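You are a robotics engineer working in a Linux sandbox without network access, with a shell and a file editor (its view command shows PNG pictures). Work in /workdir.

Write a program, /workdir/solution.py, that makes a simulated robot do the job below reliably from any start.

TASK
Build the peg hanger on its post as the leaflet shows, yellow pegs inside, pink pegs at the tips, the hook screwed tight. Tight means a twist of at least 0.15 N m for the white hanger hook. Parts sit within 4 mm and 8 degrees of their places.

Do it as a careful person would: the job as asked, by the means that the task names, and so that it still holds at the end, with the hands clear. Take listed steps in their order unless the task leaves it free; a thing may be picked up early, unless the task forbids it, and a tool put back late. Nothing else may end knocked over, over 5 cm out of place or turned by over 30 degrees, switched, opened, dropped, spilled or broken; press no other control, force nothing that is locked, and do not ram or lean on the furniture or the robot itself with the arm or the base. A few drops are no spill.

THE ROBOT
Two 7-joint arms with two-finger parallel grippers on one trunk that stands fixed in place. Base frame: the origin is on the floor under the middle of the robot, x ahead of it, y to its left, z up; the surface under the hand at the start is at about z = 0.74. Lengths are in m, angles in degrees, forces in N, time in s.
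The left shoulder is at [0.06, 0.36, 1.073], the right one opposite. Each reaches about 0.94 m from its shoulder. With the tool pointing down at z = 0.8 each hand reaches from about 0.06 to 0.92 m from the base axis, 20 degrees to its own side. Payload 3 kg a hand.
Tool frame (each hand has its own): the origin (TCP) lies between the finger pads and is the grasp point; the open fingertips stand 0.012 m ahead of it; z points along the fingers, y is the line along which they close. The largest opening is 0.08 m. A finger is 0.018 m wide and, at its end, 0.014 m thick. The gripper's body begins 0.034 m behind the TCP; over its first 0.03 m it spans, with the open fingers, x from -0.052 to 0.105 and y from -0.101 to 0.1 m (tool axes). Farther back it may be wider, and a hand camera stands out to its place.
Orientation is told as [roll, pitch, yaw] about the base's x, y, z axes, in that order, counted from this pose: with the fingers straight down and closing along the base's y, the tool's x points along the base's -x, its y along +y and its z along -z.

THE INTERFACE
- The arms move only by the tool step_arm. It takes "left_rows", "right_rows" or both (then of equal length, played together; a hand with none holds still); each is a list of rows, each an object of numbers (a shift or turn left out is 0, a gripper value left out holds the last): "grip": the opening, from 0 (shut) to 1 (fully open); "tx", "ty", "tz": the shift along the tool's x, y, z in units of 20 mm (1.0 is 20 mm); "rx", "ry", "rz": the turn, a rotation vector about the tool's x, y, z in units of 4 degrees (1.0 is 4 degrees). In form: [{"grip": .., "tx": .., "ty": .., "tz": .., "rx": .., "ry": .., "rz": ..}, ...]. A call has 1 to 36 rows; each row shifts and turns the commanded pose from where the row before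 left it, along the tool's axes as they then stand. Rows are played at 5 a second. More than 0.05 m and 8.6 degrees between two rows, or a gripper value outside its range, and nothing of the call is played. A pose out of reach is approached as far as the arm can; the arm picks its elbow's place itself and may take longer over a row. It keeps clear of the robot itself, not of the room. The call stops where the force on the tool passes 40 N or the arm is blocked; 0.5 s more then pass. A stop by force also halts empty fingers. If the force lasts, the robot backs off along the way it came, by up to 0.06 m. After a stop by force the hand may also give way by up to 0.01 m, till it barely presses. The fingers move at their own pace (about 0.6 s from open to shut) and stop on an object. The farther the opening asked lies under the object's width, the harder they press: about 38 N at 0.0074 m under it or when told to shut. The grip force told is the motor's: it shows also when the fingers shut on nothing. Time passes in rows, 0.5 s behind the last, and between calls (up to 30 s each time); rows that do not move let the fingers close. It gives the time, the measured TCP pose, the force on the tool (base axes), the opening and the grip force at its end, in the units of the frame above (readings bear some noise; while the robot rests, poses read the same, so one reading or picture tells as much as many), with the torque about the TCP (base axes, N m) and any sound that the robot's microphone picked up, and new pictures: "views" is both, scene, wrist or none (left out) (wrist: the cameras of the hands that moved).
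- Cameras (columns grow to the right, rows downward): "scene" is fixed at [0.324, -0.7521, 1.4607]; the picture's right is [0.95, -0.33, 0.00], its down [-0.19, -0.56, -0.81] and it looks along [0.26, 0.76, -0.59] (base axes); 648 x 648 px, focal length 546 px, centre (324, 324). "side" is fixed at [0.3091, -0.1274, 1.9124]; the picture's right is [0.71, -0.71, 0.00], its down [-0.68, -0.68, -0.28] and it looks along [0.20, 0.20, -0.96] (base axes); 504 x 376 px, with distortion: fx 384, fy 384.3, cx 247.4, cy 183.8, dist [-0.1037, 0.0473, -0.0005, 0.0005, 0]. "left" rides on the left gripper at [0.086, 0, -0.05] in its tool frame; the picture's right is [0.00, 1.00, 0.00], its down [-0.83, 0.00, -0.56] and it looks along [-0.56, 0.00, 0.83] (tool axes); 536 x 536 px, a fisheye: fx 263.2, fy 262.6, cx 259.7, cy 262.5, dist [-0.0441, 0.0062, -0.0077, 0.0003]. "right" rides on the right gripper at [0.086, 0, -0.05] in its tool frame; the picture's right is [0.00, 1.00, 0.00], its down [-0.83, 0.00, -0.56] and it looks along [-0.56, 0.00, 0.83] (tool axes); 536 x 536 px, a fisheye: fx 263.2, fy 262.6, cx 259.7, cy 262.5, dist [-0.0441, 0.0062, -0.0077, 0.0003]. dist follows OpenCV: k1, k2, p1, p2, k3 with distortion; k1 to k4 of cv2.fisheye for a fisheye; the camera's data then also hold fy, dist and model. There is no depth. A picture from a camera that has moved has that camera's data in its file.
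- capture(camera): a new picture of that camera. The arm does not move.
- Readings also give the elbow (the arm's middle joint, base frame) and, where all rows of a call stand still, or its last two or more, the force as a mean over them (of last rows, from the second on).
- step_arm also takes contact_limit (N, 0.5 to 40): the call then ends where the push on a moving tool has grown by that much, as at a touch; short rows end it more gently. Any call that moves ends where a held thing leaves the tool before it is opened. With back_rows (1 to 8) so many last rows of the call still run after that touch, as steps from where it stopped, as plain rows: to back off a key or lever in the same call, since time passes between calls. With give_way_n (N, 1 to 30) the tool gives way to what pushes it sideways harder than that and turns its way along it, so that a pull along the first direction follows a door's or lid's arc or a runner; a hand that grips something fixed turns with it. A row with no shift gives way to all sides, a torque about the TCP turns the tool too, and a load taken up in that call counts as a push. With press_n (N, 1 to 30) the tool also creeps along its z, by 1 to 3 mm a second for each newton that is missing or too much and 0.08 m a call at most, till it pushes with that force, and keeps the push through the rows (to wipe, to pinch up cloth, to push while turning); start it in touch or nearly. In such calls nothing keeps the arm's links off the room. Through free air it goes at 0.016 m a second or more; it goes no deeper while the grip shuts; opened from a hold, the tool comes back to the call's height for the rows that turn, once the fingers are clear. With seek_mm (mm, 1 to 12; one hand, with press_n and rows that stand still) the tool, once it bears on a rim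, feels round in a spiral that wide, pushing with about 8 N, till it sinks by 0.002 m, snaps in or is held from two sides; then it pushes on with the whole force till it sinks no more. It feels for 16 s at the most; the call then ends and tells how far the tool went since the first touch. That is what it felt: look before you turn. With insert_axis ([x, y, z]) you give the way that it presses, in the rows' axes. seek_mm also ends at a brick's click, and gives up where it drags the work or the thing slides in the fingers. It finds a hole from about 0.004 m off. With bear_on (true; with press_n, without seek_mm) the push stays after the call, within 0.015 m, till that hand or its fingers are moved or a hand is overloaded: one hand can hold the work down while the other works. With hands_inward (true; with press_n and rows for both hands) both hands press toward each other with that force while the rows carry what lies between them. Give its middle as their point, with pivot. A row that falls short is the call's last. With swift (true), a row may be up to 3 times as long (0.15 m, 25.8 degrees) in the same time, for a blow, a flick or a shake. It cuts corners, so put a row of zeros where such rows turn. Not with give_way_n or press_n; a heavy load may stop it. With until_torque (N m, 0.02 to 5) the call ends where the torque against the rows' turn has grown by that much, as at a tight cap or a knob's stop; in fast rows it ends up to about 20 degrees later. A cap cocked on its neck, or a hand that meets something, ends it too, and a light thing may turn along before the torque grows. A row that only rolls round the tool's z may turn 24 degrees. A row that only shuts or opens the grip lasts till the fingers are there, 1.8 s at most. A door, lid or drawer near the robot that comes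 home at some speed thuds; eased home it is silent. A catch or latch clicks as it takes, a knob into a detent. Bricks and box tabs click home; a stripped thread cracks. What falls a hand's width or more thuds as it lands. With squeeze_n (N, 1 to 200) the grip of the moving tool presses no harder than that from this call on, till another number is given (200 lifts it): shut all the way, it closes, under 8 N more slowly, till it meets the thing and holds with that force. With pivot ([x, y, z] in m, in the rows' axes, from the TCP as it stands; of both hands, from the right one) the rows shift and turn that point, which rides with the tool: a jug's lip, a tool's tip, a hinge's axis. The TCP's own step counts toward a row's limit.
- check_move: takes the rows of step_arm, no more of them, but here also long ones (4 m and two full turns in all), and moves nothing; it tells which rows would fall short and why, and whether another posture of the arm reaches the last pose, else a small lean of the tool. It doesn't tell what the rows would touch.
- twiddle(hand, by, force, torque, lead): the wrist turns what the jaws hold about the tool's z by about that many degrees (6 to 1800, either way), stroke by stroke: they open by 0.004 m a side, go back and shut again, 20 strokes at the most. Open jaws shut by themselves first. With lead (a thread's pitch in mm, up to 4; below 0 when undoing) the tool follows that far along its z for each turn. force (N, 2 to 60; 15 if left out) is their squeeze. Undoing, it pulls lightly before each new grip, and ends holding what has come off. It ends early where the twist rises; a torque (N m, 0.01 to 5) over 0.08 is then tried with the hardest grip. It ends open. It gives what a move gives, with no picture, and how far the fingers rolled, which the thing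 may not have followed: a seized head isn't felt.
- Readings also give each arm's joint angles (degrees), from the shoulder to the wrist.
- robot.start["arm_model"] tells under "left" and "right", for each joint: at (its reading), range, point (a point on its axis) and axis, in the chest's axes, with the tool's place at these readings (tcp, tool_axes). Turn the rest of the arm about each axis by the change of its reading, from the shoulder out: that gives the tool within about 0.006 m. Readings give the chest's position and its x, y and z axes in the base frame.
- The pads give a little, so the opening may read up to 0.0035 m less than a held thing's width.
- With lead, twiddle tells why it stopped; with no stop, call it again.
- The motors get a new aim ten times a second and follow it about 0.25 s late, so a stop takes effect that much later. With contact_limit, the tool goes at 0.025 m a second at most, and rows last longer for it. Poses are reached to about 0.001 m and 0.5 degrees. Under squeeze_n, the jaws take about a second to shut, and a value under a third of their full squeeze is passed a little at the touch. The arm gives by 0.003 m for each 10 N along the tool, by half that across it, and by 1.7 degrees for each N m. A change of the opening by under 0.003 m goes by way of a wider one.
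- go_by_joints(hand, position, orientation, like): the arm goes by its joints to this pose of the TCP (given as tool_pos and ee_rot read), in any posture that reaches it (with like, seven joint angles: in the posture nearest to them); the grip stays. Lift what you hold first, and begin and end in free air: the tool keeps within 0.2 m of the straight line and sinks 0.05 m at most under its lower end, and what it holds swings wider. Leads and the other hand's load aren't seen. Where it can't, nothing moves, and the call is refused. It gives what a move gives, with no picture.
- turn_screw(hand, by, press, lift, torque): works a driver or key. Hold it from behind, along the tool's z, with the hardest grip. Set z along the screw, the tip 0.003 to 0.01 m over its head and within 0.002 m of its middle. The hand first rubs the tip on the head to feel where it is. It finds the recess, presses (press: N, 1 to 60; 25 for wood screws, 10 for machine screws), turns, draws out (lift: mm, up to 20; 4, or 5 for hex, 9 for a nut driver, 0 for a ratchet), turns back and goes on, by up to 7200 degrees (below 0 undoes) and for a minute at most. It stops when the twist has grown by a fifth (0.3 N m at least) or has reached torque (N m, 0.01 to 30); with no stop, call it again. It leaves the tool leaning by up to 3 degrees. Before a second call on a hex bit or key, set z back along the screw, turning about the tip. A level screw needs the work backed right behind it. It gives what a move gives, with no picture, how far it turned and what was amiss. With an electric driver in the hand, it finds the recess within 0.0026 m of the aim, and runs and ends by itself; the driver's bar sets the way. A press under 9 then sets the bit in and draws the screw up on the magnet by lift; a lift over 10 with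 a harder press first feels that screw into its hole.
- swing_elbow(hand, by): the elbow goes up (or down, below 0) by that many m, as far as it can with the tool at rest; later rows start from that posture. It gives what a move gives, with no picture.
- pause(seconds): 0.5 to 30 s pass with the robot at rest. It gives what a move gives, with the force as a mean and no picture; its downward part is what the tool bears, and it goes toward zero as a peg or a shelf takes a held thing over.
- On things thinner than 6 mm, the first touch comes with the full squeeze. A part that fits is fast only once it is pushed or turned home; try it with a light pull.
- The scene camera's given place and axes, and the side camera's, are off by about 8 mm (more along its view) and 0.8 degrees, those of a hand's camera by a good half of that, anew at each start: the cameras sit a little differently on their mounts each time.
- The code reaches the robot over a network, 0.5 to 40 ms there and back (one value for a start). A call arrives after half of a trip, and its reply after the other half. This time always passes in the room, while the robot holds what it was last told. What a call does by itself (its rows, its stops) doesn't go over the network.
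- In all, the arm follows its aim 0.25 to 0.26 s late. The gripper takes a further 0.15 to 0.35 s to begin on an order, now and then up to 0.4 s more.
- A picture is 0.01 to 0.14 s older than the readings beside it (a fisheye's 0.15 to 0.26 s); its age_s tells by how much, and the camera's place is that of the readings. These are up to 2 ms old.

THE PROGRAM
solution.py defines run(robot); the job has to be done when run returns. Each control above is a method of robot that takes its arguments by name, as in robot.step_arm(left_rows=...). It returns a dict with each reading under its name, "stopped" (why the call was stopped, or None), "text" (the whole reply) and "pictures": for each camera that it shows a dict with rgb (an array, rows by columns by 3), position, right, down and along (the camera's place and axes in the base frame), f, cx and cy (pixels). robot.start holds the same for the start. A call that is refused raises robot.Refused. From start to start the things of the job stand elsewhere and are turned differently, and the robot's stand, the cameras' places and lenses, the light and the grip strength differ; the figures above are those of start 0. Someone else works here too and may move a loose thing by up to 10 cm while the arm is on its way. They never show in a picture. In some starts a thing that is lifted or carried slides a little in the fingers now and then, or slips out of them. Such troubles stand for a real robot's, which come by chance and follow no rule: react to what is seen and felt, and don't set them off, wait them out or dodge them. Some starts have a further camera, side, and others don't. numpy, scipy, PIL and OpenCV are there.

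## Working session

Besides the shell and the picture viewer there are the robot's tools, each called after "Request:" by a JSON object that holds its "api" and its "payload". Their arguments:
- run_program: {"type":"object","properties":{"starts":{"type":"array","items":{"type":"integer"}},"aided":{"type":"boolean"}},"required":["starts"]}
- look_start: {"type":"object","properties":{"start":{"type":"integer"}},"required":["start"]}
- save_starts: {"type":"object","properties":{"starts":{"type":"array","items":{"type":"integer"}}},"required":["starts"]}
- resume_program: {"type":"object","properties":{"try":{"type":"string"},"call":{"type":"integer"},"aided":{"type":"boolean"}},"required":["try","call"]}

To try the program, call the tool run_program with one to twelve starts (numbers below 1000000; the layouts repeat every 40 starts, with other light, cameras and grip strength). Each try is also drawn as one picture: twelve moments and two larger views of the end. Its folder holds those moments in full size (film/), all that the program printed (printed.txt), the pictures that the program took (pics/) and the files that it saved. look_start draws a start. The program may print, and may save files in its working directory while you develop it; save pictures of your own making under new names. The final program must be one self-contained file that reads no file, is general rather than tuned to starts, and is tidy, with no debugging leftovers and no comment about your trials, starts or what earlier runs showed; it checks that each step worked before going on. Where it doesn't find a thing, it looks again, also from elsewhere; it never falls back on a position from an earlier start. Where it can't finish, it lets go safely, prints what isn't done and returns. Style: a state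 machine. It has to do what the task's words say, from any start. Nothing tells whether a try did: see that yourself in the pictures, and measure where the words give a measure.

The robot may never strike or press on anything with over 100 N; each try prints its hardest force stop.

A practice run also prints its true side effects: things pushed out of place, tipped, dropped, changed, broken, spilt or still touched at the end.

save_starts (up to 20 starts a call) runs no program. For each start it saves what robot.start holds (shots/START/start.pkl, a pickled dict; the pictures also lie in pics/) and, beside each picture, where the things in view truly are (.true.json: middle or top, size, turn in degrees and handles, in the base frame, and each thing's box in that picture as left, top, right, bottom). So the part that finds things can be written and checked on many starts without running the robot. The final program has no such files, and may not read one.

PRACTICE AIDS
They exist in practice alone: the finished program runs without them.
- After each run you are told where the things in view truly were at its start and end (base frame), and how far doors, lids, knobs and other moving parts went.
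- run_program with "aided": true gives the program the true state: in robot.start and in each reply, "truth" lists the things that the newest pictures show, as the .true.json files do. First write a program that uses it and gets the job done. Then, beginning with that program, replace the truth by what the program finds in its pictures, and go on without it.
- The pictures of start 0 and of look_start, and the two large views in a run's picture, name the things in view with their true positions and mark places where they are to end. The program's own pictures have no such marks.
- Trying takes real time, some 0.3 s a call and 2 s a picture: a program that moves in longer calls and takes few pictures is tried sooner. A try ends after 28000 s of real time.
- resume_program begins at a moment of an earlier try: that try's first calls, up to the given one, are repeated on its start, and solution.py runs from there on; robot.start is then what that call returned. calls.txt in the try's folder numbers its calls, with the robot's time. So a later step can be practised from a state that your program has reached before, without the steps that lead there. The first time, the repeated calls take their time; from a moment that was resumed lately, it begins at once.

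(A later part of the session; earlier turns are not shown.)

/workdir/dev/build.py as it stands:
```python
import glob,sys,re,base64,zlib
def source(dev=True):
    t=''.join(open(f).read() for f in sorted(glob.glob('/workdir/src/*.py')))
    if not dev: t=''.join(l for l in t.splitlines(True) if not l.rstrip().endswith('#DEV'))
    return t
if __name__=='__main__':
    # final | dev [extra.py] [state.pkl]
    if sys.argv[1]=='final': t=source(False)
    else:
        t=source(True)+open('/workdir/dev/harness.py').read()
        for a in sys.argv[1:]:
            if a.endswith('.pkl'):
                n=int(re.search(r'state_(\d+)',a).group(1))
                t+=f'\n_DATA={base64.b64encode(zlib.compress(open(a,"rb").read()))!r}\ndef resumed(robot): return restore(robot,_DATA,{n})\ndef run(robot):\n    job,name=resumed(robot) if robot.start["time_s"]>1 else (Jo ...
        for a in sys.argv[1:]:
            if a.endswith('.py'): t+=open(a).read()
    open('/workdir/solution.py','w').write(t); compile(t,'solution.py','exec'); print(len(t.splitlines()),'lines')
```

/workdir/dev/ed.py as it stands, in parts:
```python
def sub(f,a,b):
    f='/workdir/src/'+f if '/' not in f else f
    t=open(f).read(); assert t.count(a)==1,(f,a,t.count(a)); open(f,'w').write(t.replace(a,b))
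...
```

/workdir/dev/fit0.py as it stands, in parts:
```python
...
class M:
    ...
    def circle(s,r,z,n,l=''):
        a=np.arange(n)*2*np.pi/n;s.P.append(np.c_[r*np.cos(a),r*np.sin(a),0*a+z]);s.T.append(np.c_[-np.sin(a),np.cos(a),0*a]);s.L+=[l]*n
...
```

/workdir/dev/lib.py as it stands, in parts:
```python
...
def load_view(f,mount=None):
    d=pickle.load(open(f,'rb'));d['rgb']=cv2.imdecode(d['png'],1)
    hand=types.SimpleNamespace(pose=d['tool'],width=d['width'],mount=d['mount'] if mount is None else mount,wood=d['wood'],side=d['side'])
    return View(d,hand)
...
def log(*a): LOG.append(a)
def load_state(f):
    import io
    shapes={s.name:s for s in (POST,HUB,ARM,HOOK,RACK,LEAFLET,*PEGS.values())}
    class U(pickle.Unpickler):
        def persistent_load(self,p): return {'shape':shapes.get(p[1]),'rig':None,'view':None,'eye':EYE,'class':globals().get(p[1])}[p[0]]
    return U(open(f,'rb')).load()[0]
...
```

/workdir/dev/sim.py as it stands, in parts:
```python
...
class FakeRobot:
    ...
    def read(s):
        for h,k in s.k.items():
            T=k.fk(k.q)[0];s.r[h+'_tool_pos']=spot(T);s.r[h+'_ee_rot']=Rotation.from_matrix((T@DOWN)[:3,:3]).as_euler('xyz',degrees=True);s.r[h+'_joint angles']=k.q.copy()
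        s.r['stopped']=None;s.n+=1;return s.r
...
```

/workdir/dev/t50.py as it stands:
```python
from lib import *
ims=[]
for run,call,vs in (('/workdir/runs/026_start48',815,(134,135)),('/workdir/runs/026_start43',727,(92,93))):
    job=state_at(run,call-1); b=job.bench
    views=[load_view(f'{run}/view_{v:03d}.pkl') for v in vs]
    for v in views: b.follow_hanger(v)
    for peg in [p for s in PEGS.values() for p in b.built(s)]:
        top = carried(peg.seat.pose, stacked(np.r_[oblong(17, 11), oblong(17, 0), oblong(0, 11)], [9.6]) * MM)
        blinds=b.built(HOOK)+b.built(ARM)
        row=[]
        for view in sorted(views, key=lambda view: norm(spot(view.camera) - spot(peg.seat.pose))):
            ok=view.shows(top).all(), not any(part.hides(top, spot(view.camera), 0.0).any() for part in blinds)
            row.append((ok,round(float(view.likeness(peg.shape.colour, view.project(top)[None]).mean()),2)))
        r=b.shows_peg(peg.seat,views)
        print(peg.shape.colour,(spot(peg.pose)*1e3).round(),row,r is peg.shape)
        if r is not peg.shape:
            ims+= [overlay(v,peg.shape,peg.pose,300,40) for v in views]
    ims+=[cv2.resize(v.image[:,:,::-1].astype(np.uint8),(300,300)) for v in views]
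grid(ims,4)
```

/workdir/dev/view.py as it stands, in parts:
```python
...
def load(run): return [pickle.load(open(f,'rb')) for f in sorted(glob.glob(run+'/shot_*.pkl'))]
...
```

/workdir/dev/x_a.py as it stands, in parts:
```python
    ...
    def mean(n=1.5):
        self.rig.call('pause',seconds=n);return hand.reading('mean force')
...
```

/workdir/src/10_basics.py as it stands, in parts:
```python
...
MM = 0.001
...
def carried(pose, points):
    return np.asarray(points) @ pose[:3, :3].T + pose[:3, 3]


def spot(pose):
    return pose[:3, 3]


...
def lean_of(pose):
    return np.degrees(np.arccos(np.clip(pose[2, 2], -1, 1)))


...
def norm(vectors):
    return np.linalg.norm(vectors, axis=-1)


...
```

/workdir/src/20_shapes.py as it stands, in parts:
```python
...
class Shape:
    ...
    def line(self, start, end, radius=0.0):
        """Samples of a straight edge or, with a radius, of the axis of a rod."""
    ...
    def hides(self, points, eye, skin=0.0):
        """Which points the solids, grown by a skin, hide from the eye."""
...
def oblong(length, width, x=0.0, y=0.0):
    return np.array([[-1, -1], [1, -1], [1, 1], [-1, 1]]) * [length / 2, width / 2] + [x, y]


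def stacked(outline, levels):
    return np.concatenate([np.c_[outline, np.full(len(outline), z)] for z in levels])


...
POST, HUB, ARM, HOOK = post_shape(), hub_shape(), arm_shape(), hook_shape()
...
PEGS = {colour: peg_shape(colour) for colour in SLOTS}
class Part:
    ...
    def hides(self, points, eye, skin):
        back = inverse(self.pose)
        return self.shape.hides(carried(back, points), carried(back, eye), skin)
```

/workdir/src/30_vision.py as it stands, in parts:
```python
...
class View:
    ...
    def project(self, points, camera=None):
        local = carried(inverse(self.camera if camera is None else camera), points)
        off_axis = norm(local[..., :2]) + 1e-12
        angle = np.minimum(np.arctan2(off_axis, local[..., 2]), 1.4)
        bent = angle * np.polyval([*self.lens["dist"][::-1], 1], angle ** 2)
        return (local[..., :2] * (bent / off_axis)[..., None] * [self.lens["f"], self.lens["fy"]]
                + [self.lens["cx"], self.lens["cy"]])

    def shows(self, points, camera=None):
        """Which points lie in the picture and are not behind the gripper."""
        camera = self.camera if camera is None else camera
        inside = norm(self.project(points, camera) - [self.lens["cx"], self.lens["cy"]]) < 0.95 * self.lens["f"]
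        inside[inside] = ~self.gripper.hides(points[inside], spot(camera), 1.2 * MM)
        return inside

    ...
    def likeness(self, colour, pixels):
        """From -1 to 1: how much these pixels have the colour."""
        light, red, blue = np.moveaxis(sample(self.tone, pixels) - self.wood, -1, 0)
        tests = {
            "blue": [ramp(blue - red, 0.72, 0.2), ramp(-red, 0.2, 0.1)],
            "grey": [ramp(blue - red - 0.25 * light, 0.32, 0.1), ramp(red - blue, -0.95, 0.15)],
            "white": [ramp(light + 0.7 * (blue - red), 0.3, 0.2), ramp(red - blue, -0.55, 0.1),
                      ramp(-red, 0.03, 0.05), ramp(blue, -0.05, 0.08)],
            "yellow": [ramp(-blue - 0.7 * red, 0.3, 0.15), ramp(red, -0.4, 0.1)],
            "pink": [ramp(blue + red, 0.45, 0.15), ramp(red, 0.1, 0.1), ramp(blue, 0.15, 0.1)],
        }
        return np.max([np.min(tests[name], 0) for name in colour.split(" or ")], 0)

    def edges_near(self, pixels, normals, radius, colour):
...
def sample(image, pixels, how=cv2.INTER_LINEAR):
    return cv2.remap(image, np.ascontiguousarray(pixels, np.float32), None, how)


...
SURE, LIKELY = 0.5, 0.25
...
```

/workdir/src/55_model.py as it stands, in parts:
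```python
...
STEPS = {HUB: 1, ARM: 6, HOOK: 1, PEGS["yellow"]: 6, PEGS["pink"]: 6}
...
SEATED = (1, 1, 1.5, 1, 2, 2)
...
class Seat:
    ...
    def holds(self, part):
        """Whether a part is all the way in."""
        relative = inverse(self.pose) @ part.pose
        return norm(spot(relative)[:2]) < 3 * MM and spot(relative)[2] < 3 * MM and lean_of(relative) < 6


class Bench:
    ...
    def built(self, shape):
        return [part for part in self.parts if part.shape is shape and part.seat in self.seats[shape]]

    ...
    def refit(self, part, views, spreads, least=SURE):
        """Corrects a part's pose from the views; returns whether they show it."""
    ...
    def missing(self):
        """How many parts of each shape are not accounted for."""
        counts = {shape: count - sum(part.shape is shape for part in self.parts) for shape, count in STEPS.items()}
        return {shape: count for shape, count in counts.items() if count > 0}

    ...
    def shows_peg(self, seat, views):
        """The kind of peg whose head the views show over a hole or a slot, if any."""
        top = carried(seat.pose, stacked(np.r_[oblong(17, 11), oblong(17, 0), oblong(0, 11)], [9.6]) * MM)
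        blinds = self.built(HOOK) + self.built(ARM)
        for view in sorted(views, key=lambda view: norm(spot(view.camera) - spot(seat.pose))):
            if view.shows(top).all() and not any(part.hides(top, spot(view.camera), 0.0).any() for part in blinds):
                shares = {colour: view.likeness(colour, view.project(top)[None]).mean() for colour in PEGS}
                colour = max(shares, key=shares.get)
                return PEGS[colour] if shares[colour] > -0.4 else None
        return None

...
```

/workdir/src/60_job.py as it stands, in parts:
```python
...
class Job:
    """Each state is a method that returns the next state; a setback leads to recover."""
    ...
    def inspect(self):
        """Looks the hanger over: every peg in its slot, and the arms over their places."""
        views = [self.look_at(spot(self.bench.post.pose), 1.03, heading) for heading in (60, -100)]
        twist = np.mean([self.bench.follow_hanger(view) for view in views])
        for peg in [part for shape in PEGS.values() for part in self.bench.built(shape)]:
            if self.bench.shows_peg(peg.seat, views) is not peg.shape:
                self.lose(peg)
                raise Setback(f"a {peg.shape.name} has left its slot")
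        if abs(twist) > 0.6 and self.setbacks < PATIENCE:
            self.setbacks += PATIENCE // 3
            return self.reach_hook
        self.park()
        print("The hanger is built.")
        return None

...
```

View /workdir/dev/a.png

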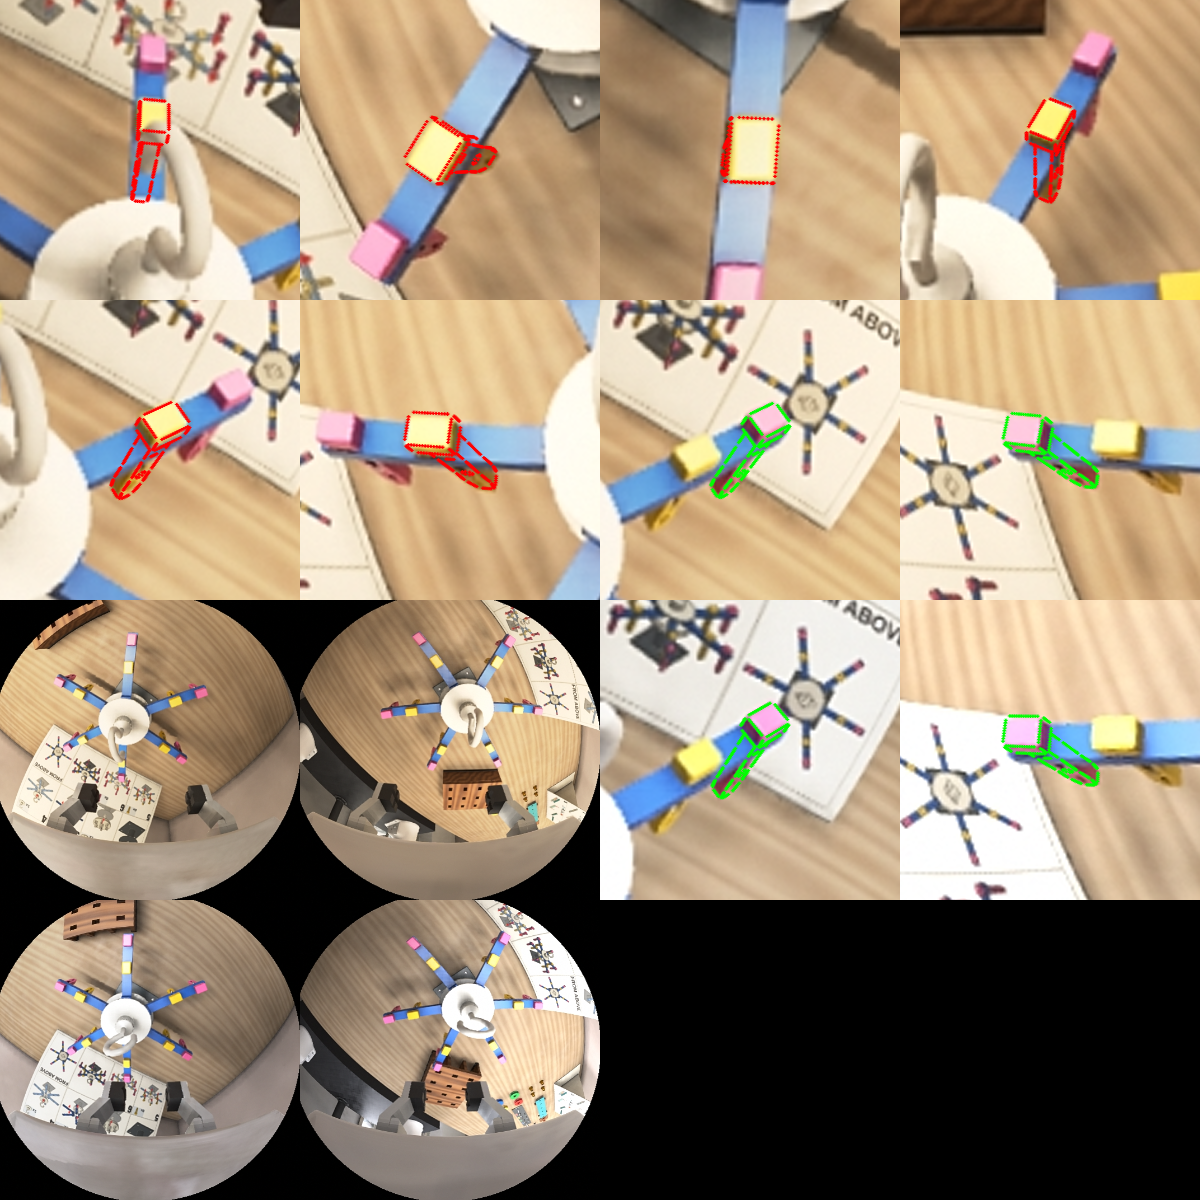

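```bash
cd /workdir/dev; export OMP_NUM_THREADS=1 OPENBLAS_NUM_THREADS=1; cat > t51.py <<'E'
from lib import *
import re,os
rows=[]
for run in sorted(glob.glob('/workdir/runs/02[1246]_*')):
    sts=sorted(glob.glob(run+'/state_*_*.pkl'))
    log_=open(run+'/log.txt').read()
    # map call -> view count from the log
    cv={int(c):int(v) for c,v in re.findall(r' c(\d+) v(\d+)\]',log_)}
    for f in sts:
        name=f.split('state_')[1][5:-4]; call=int(f.split('state_')[1][:4])
        if name not in('choose',): continue
        try: job=load_state(f)
        except Exception as e: print(f,e); break
        b=job.bench
        if call not in cv or b.rack is None: continue
        vf=f'{run}/view_{cv[call]:03d}.pkl'
        if not os.path.exists(vf): continue
        view=load_view(vf)
        seats=[s for sh in PEGS.values() for s in b.seats[sh]]+b.holes
        blinds=b.built(HOOK)+b.built(ARM)
        for seat in seats:
            top = carried(seat.pose, stacked(np.r_[oblong(17, 11), oblong(17, 0), oblong(0, 11)], [9.6]) * MM)
            if not(view.shows(top).all() and not any(part.hides(top, spot(view.camera), 0.0).any() for part in blinds)): continue
            if norm(spot(view.camera)-spot(seat.pose))>0.35: continue
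            peg=[p for p in b.parts if p.seat is seat]
            mid=carried(seat.pose, stacked(np.r_[oblong(10, 6), oblong(10, 0), oblong(0, 6)], [9.6]) * MM)
            t=sample(view.tone,view.project(mid)[None])[0]
            rows.append((0 if not peg else 1+(peg[0].shape.colour=='pink'),seat in b.holes,*np.median(t,0),*view.wood,int(run[-2:].strip('t'))))
np.save('pegtones.npy',np.array(rows,float));print(len(rows))
E
time python t51.py 2>&1 | tail -5
```

```text
4778
real	0m36.587s
user	0m26.848s
sys	0m0.736s
```

```bash
cd /workdir/dev; cat > t52.py <<'E'
import numpy as np,cv2
r=np.load('pegtones.npy')
def scat(x,y,xl,yl,t):
    im=np.full((500,500,3),255,np.uint8)
    X=lambda v:((v-xl[0])/(xl[1]-xl[0])*500).astype(int);Y=lambda v:((yl[1]-v)/(yl[1]-yl[0])*500).astype(int)
    for g in np.arange(-2,2,.2):
        c=(120,)*3 if abs(g)<1e-6 else (225,)*3
        cv2.line(im,(int(X(np.array(g))),0),(int(X(np.array(g))),500),c);cv2.line(im,(0,int(Y(np.array(g)))),(500,int(Y(np.array(g)))),c)
    for k,h,a,b in zip(r[:,0],r[:,1],X(x),Y(y)):
        cv2.circle(im,(int(a),int(b)),1,[(200,60,0) if not h else (0,0,0),(0,170,200),(200,0,255)][int(k)],-1)
    cv2.putText(im,t,(4,16),0,.5,(0,0,0));return im
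T=r[:,2:5];W=r[:,5:8];D=T-W
cv2.imwrite('a.png',np.vstack([np.hstack([scat(T[:,1],T[:,2],(-.8,1),(-1.4,1),'abs red,blue'),scat(D[:,1],D[:,2],(-1,.8),(-1.2,1.2),'rel red,blue')]),
 np.hstack([scat(D[:,0],D[:,2],(-2,1),(-1.2,1.2),'rel light,blue'),scat(T[:,0]-5,D[:,1],(-2,1),(-1,1),'abs light-5, rel red')])]))
print(W.min(0),W.max(0))
E
python t52.py
```

```text
[ 4.27272558  0.08713484 -0.30695271] [ 5.37819672  0.2427199  -0.12902315]
```

View /workdir/dev/a.png

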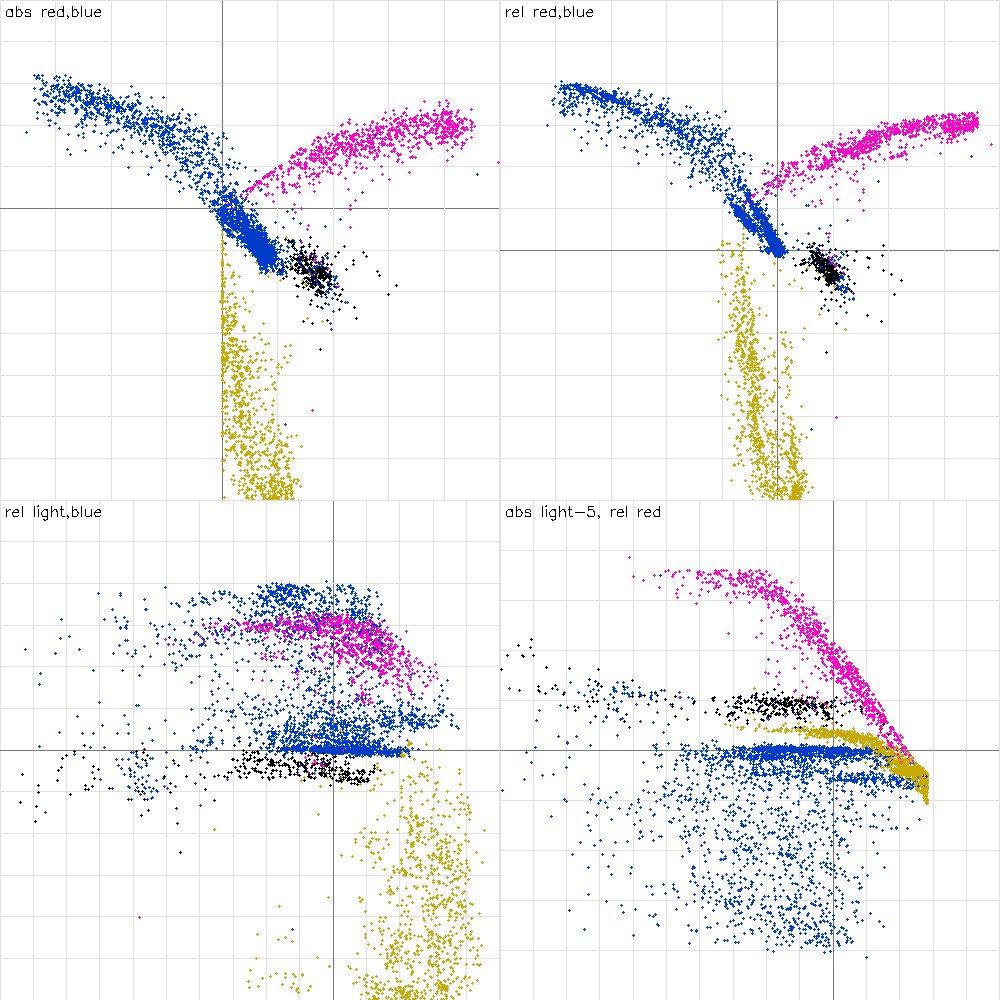

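```bash
cd /workdir/dev; cat > t53.py <<'E'
import numpy as np
r=np.load('pegtones.npy');T=r[:,2:5];W=r[:,5:8];light,red,blue=(T-W).T;L,R,B=T.T
ramp=lambda v,m,h:np.clip((v-m)/h,-1,1)
y=np.minimum(ramp(-blue-.7*red,.3,.15),ramp(red,-.4,.1));p=np.min([ramp(blue+red,.45,.15),ramp(red,.1,.1),ramp(blue,.15,.1)],0)
y2=np.maximum(y,np.minimum(ramp(L,5.5,.04),ramp(-B-2*R,.2,.08)));p2=np.maximum(p,np.min([ramp(L+R,5.5,.04),ramp(R,.1,.06),ramp(B,.08,.06)],0))
for nm,(a,b) in dict(old=(y,p),new=(y2,p2)).items():
    c=np.where(np.maximum(a,b)>-.4,1+(b>a),0)
    for h in (0,1):
        print(nm,'rack' if h else 'hanger',[[int(((r[:,0]==k)&(c==j)&(r[:,1]==h)).sum()) for j in range(3)] for k in range(3)])
E
python t53.py
```

```text
old hanger [[2454, 1, 4], [22, 742, 0], [15, 0, 381]]
old rack [[326, 1, 0], [46, 251, 0], [86, 1, 448]]
new hanger [[2454, 1, 4], [2, 762, 0], [0, 0, 396]]
new rack [[326, 1, 0], [26, 271, 0], [39, 1, 495]]
```

```bash
cd /workdir; cat > /tmp/e1.py <<'E'
from ed import *
sub('30_vision','''        """From -1 to 1: how much these pixels have the colour."""
        light, red, blue = np.moveaxis(sample(self.tone, pixels) - self.wood, -1, 0)
''','''        """From -1 to 1: how much these pixels have the colour. It is judged against the wood, but for glare."""
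        tone = sample(self.tone, pixels)
        light, red, blue = np.moveaxis(tone - self.wood, -1, 0)
        bright, rosy, cool = np.moveaxis(tone, -1, 0)
''')
sub('30_vision','''ramp(blue, 0.15, 0.1)],
        }''','''ramp(blue, 0.15, 0.1)],
            "glaring yellow": [ramp(bright, 5.5, 0.04), ramp(-cool - 2 * rosy, 0.2, 0.08)],
            "glaring pink": [ramp(bright + rosy, 5.5, 0.04), ramp(rosy, 0.1, 0.06), ramp(cool, 0.08, 0.06)],
        }''')
sub('55_model','''                shares = {colour: view.likeness(colour, view.project(top)[None]).mean() for colour in PEGS}
''','''                pixels = view.project(top)[None]
                shares = {colour: view.likeness(f"{colour} or glaring {colour}", pixels).mean() for colour in PEGS}
''')
sub('60_job','''            if self.bench.shows_peg(peg.seat, views) is not peg.shape:
''','''            if not (self.bench.shows_peg(peg.seat, views) is peg.shape
                    or self.bench.refit(peg, views, SEATED, SURE + 0.1) and peg.seat.holds(peg)):
''')
E
cat dev/ed.py; PYTHONPATH=/workdir/dev python /tmp/e1.py; cd dev; python t50.py | awk '{print $NF}' | sort | uniq -c; sed -n 120,215p ../src/30_vision.py
```

```text
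def sub(f,a,b):
    f='/workdir/src/'+f if '/' not in f else f
    t=open(f).read(); assert t.count(a)==1,(f,a,t.count(a)); open(f,'w').write(t.replace(a,b))
def cut(f,a,b,new):
    f='/workdir/src/'+f if '/' not in f else f
    t=open(f).read(); i=t.index(a); j=t.index(b,i) if b else len(t); open(f,'w').write(t[:i]+new+t[j:])
      5 False
     19 True
        slopes, offsets, weights = (np.concatenate(column) for column in zip(*terms))
        if np.count_nonzero(weights) < 8:
            return values, 0.0
        step = np.zeros(len(free))
        for _ in range(8):
            misses = offsets - slopes @ step
            trust = weights / (1 + (misses / max(radius / 4, 0.35)) ** 2)
            step = np.linalg.solve(slopes.T @ (slopes * trust[:, None]) + prior,
                                   slopes.T @ (trust * offsets) - prior @ values[free])
        values[free] += step
    return values, np.sum((weights > 0) & (abs(misses) < 0.7)) / (len(weights) + 4)


def edge_terms(shape, view, locate, values, free, radius, others):
    camera, pose = locate(values, view)
    eye = carried(inverse(pose), spot(camera))
    points, ways = shape.outline(eye)
    seen = ~shape.hides(points, eye, -0.15 * MM) & view.shows(carried(pose, points), camera)
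    for other in others:
        seen[seen] = ~other.hides(carried(pose, points[seen]), spot(camera), 0.0)
    if not seen.any():
        return np.zeros((0, len(free))), np.zeros(0), np.zeros(0)
    points, ways = points[seen], ways[seen]
    pixels = view.project(carried(pose, points), camera)
    normals = unit(view.project(carried(pose, points + 1e-4 * ways), camera) - pixels)[:, ::-1] * [-1, 1]
    offsets, strengths = view.edges_near(pixels, normals, radius, shape.colour)
    slopes = []
    for probe in 0.01 * np.eye(len(values))[free]:
        camera, pose = locate(values + probe, view)
        slopes.append(((view.project(carried(pose, points), camera) - pixels) * normals).sum(1) / 0.01)
    return np.transpose(slopes), offsets, (strengths > 4) * np.minimum(strengths / 20, 1)


def fit(shape, pose, views, spreads, radii=COARSE, others=(), axes=None, rounds=0):
    """The pose at which the shape matches the views best, and how well it does.

    The spreads (mm and degrees) count along the given axes, else along the shape's own.
    In each further round the fit starts anew from poses around the best one so far.
    """
    axes = pose if axes is None else axes
    relative, spreads = inverse(axes) @ pose, np.array(spreads, float)

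    def attempt(start):
        values, match = align(shape, views, lambda values, view: (view.camera, nudged(axes, values) @ relative),
                              spreads, radii, others, start)
        return match - 0.012 * np.sum((values / (spreads + 1e-9)) ** 2), match, values

    best, steps = attempt(0.0), np.diag(1.3 * spreads)[spreads >= 1.5]
    for _ in range(rounds):
        rival = max((attempt(best[2] + step) for step in np.r_[steps, -steps, np.zeros((1, 6))]), key=first)
        if rival[0] < best[0] + 0.02:
            break
        best = rival
    return nudged(axes, best[2]) @ relative, best[1]


def calibrate(hand, post, views):
    """Sets how the hand's camera sits; returns the post's pose and how well all views agree.

    A post that stands square to the robot, as far as the views can tell, is taken to be square.
    """
    sightings = []
    for view in views:
        chart = Chart(view, POST.colour, spot(post)[:2] - 0.2, spot(post)[:2] + 0.2, TABLE, ())
        pose, match = fit(POST, chart.best_shift(POST, post, 0.03)[1], [view], (5, 5, 6, 0, 0, 2))
        if match > LIKELY:
            sightings.append((view, carried(inverse(view.camera) @ pose, POST.middle)))
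    if len(sightings) < 3:
        return post, 0.0
    skew = wrapped(yaw_of(post), 90)
    square = abs(skew) < 3.5
    post = post @ turn(z=-skew * square)
    spreads = np.array([5, 5, 5, 0.5, 0.5, 0.5, 10, 10, 1e-3, 1e-3, 1e-3, 1e-3 if square else 1])

    def locate(values, view):
        return view.tool @ nudged(MOUNT, values[:6]), nudged(post, values[6:])

    def misses(values):
        places = [(carried(camera, point), carried(pose, POST.middle))
                  for view, point in sightings for camera, pose in [locate(values, view)]]
        return np.r_[np.diff(places, axis=1).ravel() / MM, values / spreads]

    rough = least_squares(misses, np.zeros(12), loss="soft_l1").x
    fine, match = align(POST, views, lambda values, view: locate(rough + values, view), spreads, COARSE[1:])
    hand.mount = nudged(MOUNT, (rough + fine)[:6])
    log("calib", hand.side, len(sightings), rough.round(2), (rough + fine).round(2), round(match, 2))  #DEV
    return nudged(post, (rough + fine)[6:]), match


# ---------------------------------------------------------------- searching

ON_TABLE = (5, 5, 0, 0, 0, 6)


class Chart:
    """How much of a colour a view shows over a patch of a level plane."""Traceback (most recent call last):
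  File "/tmp/e1.py", line 2, in <module>
    sub('30_vision','''        """From -1 to 1: how much these pixels have the colour."""
    ~~~^^^^^^^^^^^^^^^^^^^^^^^^^^^^^^^^^^^^^^^^^^^^^^^^^^^^^^^^^^^^^^^^^^^^^^^^^^^^^^^^^^
            light, red, blue = np.moveaxis(sample(self.tone, pixels) - self.wood, -1, 0)
            ^^^^^^^^^^^^^^^^^^^^^^^^^^^^^^^^^^^^^^^^^^^^^^^^^^^^^^^^^^^^^^^^^^^^^^^^^^^^
    ...<3 lines>...
            bright, rosy, cool = np.moveaxis(tone, -1, 0)
            ^^^^^^^^^^^^^^^^^^^^^^^^^^^^^^^^^^^^^^^^^^^^^
    ''')
    ^^^^
  File "/workdir/dev/ed.py", line 3, in sub
    t=open(f).read(); assert t.count(a)==1,(f,a,t.count(a)); open(f,'w').write(t.replace(a,b))
      ~~~~^^^
FileNotFoundError: [Errno 2] No such file or directory: '/workdir/src/30_vision'
```

```bash
cd /workdir; sed -i "s#f='/workdir/src/'+f if '/' not in f else f#f='/workdir/src/'+f.replace('.py','')+'.py' if '/' not in f else f#" dev/ed.py; PYTHONPATH=/workdir/dev python /tmp/e1.py; cd dev; python t50.py | awk '{print $NF}' | sort | uniq -c; cd ..; grep -n -A14 "SETBACK carry the yellow" runs/026_start53/log.txt | cut -c1-220 | head -50; grep -B6 -A10 "SETBACK approach" runs/026_start43/log.txt | cut -c1-200
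```

```text
     24 True
433:[ 790.3 c516 v72] SETBACK carry the yellow peg slipped out
434-[ 790.3 c516 v72] STATE recover 03:49:48
435-[ 791.4 c517 v72] STATE search 03:49:49
436-[ 802.8 c524 v74]   SHORT 4.3 0.4 ["right joints allow a turn about the tool's z of: [230.0, -130.0]"]
437-[ 803.8 c526 v75]   refit arm [710.1  64.8 835.5] [-89.5  -0.1   0.2] moved [0.9 0.3] match 0.86
438-[ 803.8 c526 v75]   refit arm [710.3 136.1 836. ] [90.6 -0.1 -0. ] moved [0.4 0.5] match 0.76
439-[ 803.8 c526 v75]   refit arm [741.   82.9 835.6] [-29.    0.2   0.1] moved [0.9 0.5] match 0.82
440-[ 803.8 c526 v75]   refit arm [679.3  82.5 836.4] [-149.     0.5    0. ] moved [0.3 0.8] match 0.91
441-[ 803.8 c526 v75]   refit arm [679.6 118.3 836.4] [151.6  -0.   -0.2] moved [0.4 0.8] match 0.85
442-[ 803.8 c526 v75]   refit arm [741.6 118.7 836.2] [31.6  0.3  0.1] moved [0.1 0.8] match 0.8
443-[ 803.8 c526 v75]   twist [0.4 0.4 1.  0.6 1.  1.4]
444-[ 803.8 c526 v75]   read seat yellow peg 0.0
445-[ 803.8 c526 v75]   read seat yellow peg 0.0
446-[ 803.8 c526 v75]   read seat yellow peg 0.0
447-[ 803.8 c526 v75]   around yellow peg 1 [(0.67, '[673.1 -82.  798.8] [-139.9    0.3    0.3]'), (0.77, '[673.4 -82.2 798. ] [39.7  0.   0. ]'), (0.77, '[673.4 -82.2 798. ] [39.6  0.   0. ]'), (0.77, '[673.4 -82.2 798.
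[ 145.6 c100 v19] STATE choose 03:34:31
[ 145.6 c100 v19] move right arm [572.   16.9 740. ] [167.2   0.    0. ] -> [628.7  32.1 835.7] [-150.3    0.     0. ] cost 4.5 grasp [112.   0.  16.] [ -0.  20. 180.]
[ 145.6 c100 v19] STATE approach 03:34:32
[ 149.8 c103 v20]   side up [np.float64(0.17), np.float64(0.14)]
[ 149.8 c103 v20]   refit arm [573.3  18.3 740.1] [166.2   0.    0. ] moved [2.  1.1] match 0.17
[ 149.8 c103 v20]   refit arm [573.4  18.2 742.1] [166.1   1.    0.5] moved [2.8 1.5] match 0.21
[ 149.8 c103 v20] SETBACK approach the arm is not where it was
[ 149.8 c103 v20] STATE recover 03:34:38
[ 149.8 c103 v20] STATE search 03:34:38
[ 164.3 c112 v23]   read seat arm 0.0
[ 164.3 c112 v23]   read seat arm 0.07
[ 164.3 c112 v23]   read seat arm 0.02
[ 164.3 c112 v23]   read seat arm 0.0
[ 164.3 c112 v23]   read seat arm 0.0
[ 164.3 c112 v23]   read seat arm 0.0
[ 164.3 c112 v23]   around arm 1 [(0.69, '[495.7  38.1 741.1] [1.683e+02 2.000e-01 1.000e-01]'), (0.81, '[495.7  38.3 740. ] [168.3   0.    0. ]'), (0.81, '[495.7  38.3 740. ] [168.3   0.    0. ]'), (
[ 164.3 c112 v23]   found arm [495.7  38.3 740. ] [168.3   0.    0. ] 0.81
```

```bash
cd /workdir/dev; export OMP_NUM_THREADS=1 OPENBLAS_NUM_THREADS=1; cat t38.py; for s in 49 46 52; do echo == $s; grep -E "DROP|SETBACK|found|Not done" ../runs/025_start$s/log.txt | cut -c1-140 | head -14; done
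```

```text
from lib import *
def show(m):
    if m is None: return 'NONE'
    if isinstance(m,Drag): return f'drag {m.hand.side} tilt {lean_of(m.tool@DOWN):.0f} at {say(m.tool)} step {(m.step*1e3).round()}'
    if m.errand: return 'poke with '+m.part.shape.name+' '+show(m.errand)
    return f'move {m.hand.side} cost {m.cost:.1f} grasp lean {lean_of(m.grasp.tool@DOWN):.0f} w{m.grasp.width*1e3:.0f} tool lean {lean_of(m.part.pose@m.grasp.tool@DOWN):.0f} -> '+('table' if m.seat.parent is None else m.seat.parent.shape.name)+say(m.goal)
if __name__=='__main__':
  for a in sys.argv[1:]:
    r,c=a.split(':');j=load_state(max(f for f in glob.glob(f'/workdir/runs/{r}/state_*choose.pkl') if int(f.split('state_')[1][:4])<=int(c)))
    b=j.bench;j.planner.shunned=[];sh=b.next_shape();t=time.time()
    print(a,sh.name,'post',say(b.post.pose),'rack',say(b.rack.pose),[say(p.pose) for p in b.loose(sh) if p.seat is None][:2])
    print('   ',show(j.planner.next_move(sh)),f'{time.time()-t:.0f}s',flush=True)
== 49
[  66.8 c47 v14]   found hub [686.8 -11.2 740. ] [28.3  0.   0. ] 0.73
[  66.8 c47 v14]   found arm [470.1 395.7 740. ] [167.3   0.    0. ] 0.76
[  66.8 c47 v14]   found arm [681.3 506.5 740. ] [-153.1    0.     0. ] 0.73
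[  66.8 c47 v14]   found arm [532.9 260.9 740. ] [152.   0.   0.] 0.73
[  66.8 c47 v14]   found arm [581.8 414.5 740. ] [-54.2   0.    0. ] 0.72
[  66.8 c47 v14]   found arm [829.9 399.2 740. ] [101.2   0.    0. ] 0.67
[  66.8 c47 v14]   found arm [629.9 237.5 740. ] [23.9  0.   0. ] 0.65
[  66.8 c47 v14]   found hook [ 827.9 -232.5  740. ] [-51.2   0.    0. ] 0.72
[  93.8 c55 v15] DROP hub [670.2  89.4 845.7] [-83.1   0.    0.1] r 61
[ 100.1 c57 v15] SETBACK carry the hub slipped out
[ 180.6 c94 v27] SETBACK choose no hub is in sight
[ 300.1 c149 v45] SETBACK choose no hub is in sight
== 46
[  74.8 c53 v14]   found hub [756.6  65.2 740. ] [-7.5  0.   0. ] 0.64
[  74.8 c53 v14]   found arm [537.2 380.6 740. ] [145.4   0.    0. ] 0.84
[  74.8 c53 v14]   found arm [455.6 126.8 740. ] [-104.2    0.     0. ] 0.84
[  74.8 c53 v14]   found arm [619.6 315.3 740. ] [-169.6    0.     0. ] 0.82
[  74.8 c53 v14]   found arm [682.4 436.5 740. ] [36.5  0.   0. ] 0.78
[  74.8 c53 v14]   found arm [688.9 -54.5 740. ] [177.3   0.    0. ] 0.77
[  74.8 c53 v14]   found arm [634.9 148.7 740. ] [131.8   0.    0. ] 0.76
[  74.8 c53 v14]   found hook [ 881.2 -259.1  740. ] [-30.4   0.    0. ] 0.57
[ 161.0 c97 v27] DROP hub [707.1  46.8 847.8] [ 1.157e+02  1.000e-01 -0.000e+00] r 47
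[ 176.5 c99 v27] SETBACK carry the hub slipped out
[ 262.6 c137 v39] SETBACK choose no hub is in sight
[ 400.6 c196 v57] SETBACK choose no hub is in sight
== 52
[  67.9 c48 v14]   found hub [896.7 -86.9 740. ] [52.1  0.   0. ] 0.68
[  67.9 c48 v14]   found arm [519.6 546.6 740. ] [-72.3   0.    0. ] 0.82
[  67.9 c48 v14]   found arm [657.7  58.5 740. ] [-161.9    0.     0. ] 0.78
[  67.9 c48 v14]   found arm [508.  341.9 740. ] [-16.7   0.    0. ] 0.77
[  67.9 c48 v14]   found arm [387.2 115.5 740. ] [-12.5   0.    0. ] 0.76
[  67.9 c48 v14]   found arm [720.9 236.9 740. ] [94.  0.  0.] 0.7
[  67.9 c48 v14]   found arm [593.  498.1 740. ] [13.6  0.   0. ] 0.7
[  67.9 c48 v14]   found hook [ 805.8 -233.8  740. ] [-168.7    0.     0. ] 0.72
[ 302.2 c198 v30] DROP arm [622.1 226.9 865.8] [121.6   0.    0. ] r 142
[ 308.5 c200 v30] SETBACK carry the arm slipped out
[ 322.2 c210 v33]   found arm [622.2 220.8 740. ] [121.7   0.    0. ] 0.76
[ 371.1 c246 v37] SETBACK carry the arm slipped out
[ 386.7 c256 v40]   found arm [451.8 538.6 748. ] [-28.7   0.  -90. ] 0.66
[ 484.2 c318 v46] DROP hook [725.9 -24.3 878.7] [-1.576e+02  0.000e+00  1.000e-01] r 186
```

```bash
cd /workdir; ls dev/x_*; cat dev/build.py; ls runs/025_start49/state* | sed -n 8,20p
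```

```text
dev/x_a.py
dev/x_b.py
dev/x_drop.py
dev/x_plan1.py
dev/x_survey.py
import glob,sys,re,base64,zlib
def source(dev=True):
    t=''.join(open(f).read() for f in sorted(glob.glob('/workdir/src/*.py')))
    if not dev: t=''.join(l for l in t.splitlines(True) if not l.rstrip().endswith('#DEV'))
    return t
if __name__=='__main__':
    # final | dev [extra.py] [state.pkl]
    if sys.argv[1]=='final': t=source(False)
    else:
        t=source(True)+open('/workdir/dev/harness.py').read()
        for a in sys.argv[1:]:
            if a.endswith('.pkl'):
                n=int(re.search(r'state_(\d+)',a).group(1))
                t+=f'\n_DATA={base64.b64encode(zlib.compress(open(a,"rb").read()))!r}\ndef resumed(robot): return restore(robot,_DATA,{n})\ndef run(robot):\n    job,name=resumed(robot) if robot.start["time_s"]>1 else (Job(robot),"survey")\n    job.run(getattr(job,name))\n'
        for a in sys.argv[1:]:
            if a.endswith('.py'): t+=open(a).read()
    open('/workdir/solution.py','w').write(t); compile(t,'solution.py','exec'); print(len(t.splitlines()),'lines')
runs/025_start49/state_0055_carry.pkl
runs/025_start49/state_0057_recover.pkl
runs/025_start49/state_0058_search.pkl
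runs/025_start49/state_0067_search.pkl
runs/025_start49/state_0076_search.pkl
runs/025_start49/state_0085_search.pkl
runs/025_start49/state_0094_choose.pkl
runs/025_start49/state_0094_recover.pkl
runs/025_start49/state_0094_search.pkl
runs/025_start49/state_0103_search.pkl
runs/025_start49/state_0112_search.pkl
runs/025_start49/state_0121_search.pkl
runs/025_start49/state_0130_search.pkl
```

```bash
cd /workdir; cat > dev/x_stop.py <<'E'

# stop a practice run as soon as one more part is built in
_release = Job.release
def release(self):
    before = sum(len(self.bench.built(s)) for s in STEPS)
    state = _release(self)
    if sum(len(self.bench.built(s)) for s in STEPS) > before and not self.bench.missing() and not any(p.seat is None and lean_of(p.pose) > 20 for p in self.bench.parts):
        print("stopped after recovery"); return None
    return state
Job.release = release
E
python dev/build.py dev runs/025_start49/state_0057_recover.pkl dev/x_stop.py
```

```text
2413 lines
```

Request:
{"api": "resume_program", "payload": {"try": "025_start49", "call": 57}}

```text
start 49: the program ran to its end; ended at 372 s after 55 calls; force stops 0; side effects: none; picture: runs/027_start49/film.png
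truly, at the start (base frame, m): white hanger hub middle [0.686, -0.011, 0.765], turned -152.0 degrees; blue hanger arm middle [0.415, 0.408, 0.75], turned 168.0 degrees; yellow hanger peg middle [0.513, -0.135, 0.778], turned -87.0 degrees; pink hanger peg middle [0.516, -0.185, 0.778], turned -87.0 degrees; blue hanger arm middle [0.631, 0.482, 0.75], turned -153.0 degrees; yellow hanger peg middle [0.564, -0.233, 0.778], turned -87.0 degrees; pink hanger peg middle [0.559, -0.133, 0.778], turned -87.0 degrees; blue hanger arm middle [0.68, 0.261, 0.75], turned 24.0 degrees; yellow hanger peg middle [0.518, -0.235, 0.778], turned -87.0 degrees; pink hanger peg middle [0.562, -0.183, 0.778], turned -87.0 degrees; blue hanger arm middle [0.614, 0.369, 0.75], turned -54.0 degrees; yellow hanger peg middle [0.607, -0.18, 0.778], turned -87.0 degrees; pink hanger peg middle [0.605, -0.13, 0.778], turned -87.0 degrees; blue hanger arm middle [0.483, 0.288, 0.75], turned 152.0 degrees; yellow hanger peg middle [0.61, -0.23, 0.778], turned -87.0 degrees; pink hanger peg middle [0.656, -0.228, 0.778], turned -87.0 degrees
truly, at the end (base frame, m): white hanger hub middle [0.687, 0.005, 0.765], turned -75.0 degrees; blue hanger arm middle [0.415, 0.408, 0.75], turned 168.0 degrees; yellow hanger peg middle [0.513, -0.135, 0.778], turned -87.0 degrees; pink hanger peg middle [0.516, -0.185, 0.778], turned -87.0 degrees; blue hanger arm middle [0.631, 0.482, 0.75], turned -153.0 degrees; yellow hanger peg middle [0.564, -0.233, 0.778], turned -87.0 degrees; pink hanger peg middle [0.559, -0.133, 0.778], turned -87.0 degrees; blue hanger arm middle [0.68, 0.261, 0.75], turned 24.0 degrees; yellow hanger peg middle [0.518, -0.235, 0.778], turned -87.0 degrees; pink hanger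 peg middle [0.562, -0.183, 0.778], turned -87.0 degrees; blue hanger arm middle [0.614, 0.369, 0.75], turned -54.0 degrees; yellow hanger peg middle [0.607, -0.18, 0.778], turned -87.0 degrees; pink hanger peg middle [0.605, -0.13, 0.778], turned -87.0 degrees; blue hanger arm middle [0.483, 0.288, 0.75], turned 152.0 degrees; yellow hanger peg middle [0.61, -0.23, 0.778], turned -87.0 degrees; pink hanger peg middle [0.656, -0.228, 0.778], turned -87.0 degrees
Setback: the fingers touched something beside the hub.
Setback: the fingers touched something beside the hub.
Setback: the fingers touched something beside the hub.
Setback: the fingers touched something beside the hub.
Setback: the fingers touched something beside the hub.
Setback: the fingers touched something beside the hub.
Not done: 1 x hub not placed, 6 x arm not placed, 1 x hook not placed, 6 x yellow peg not placed, 6 x pink peg not placed, hook not screwed tight
```

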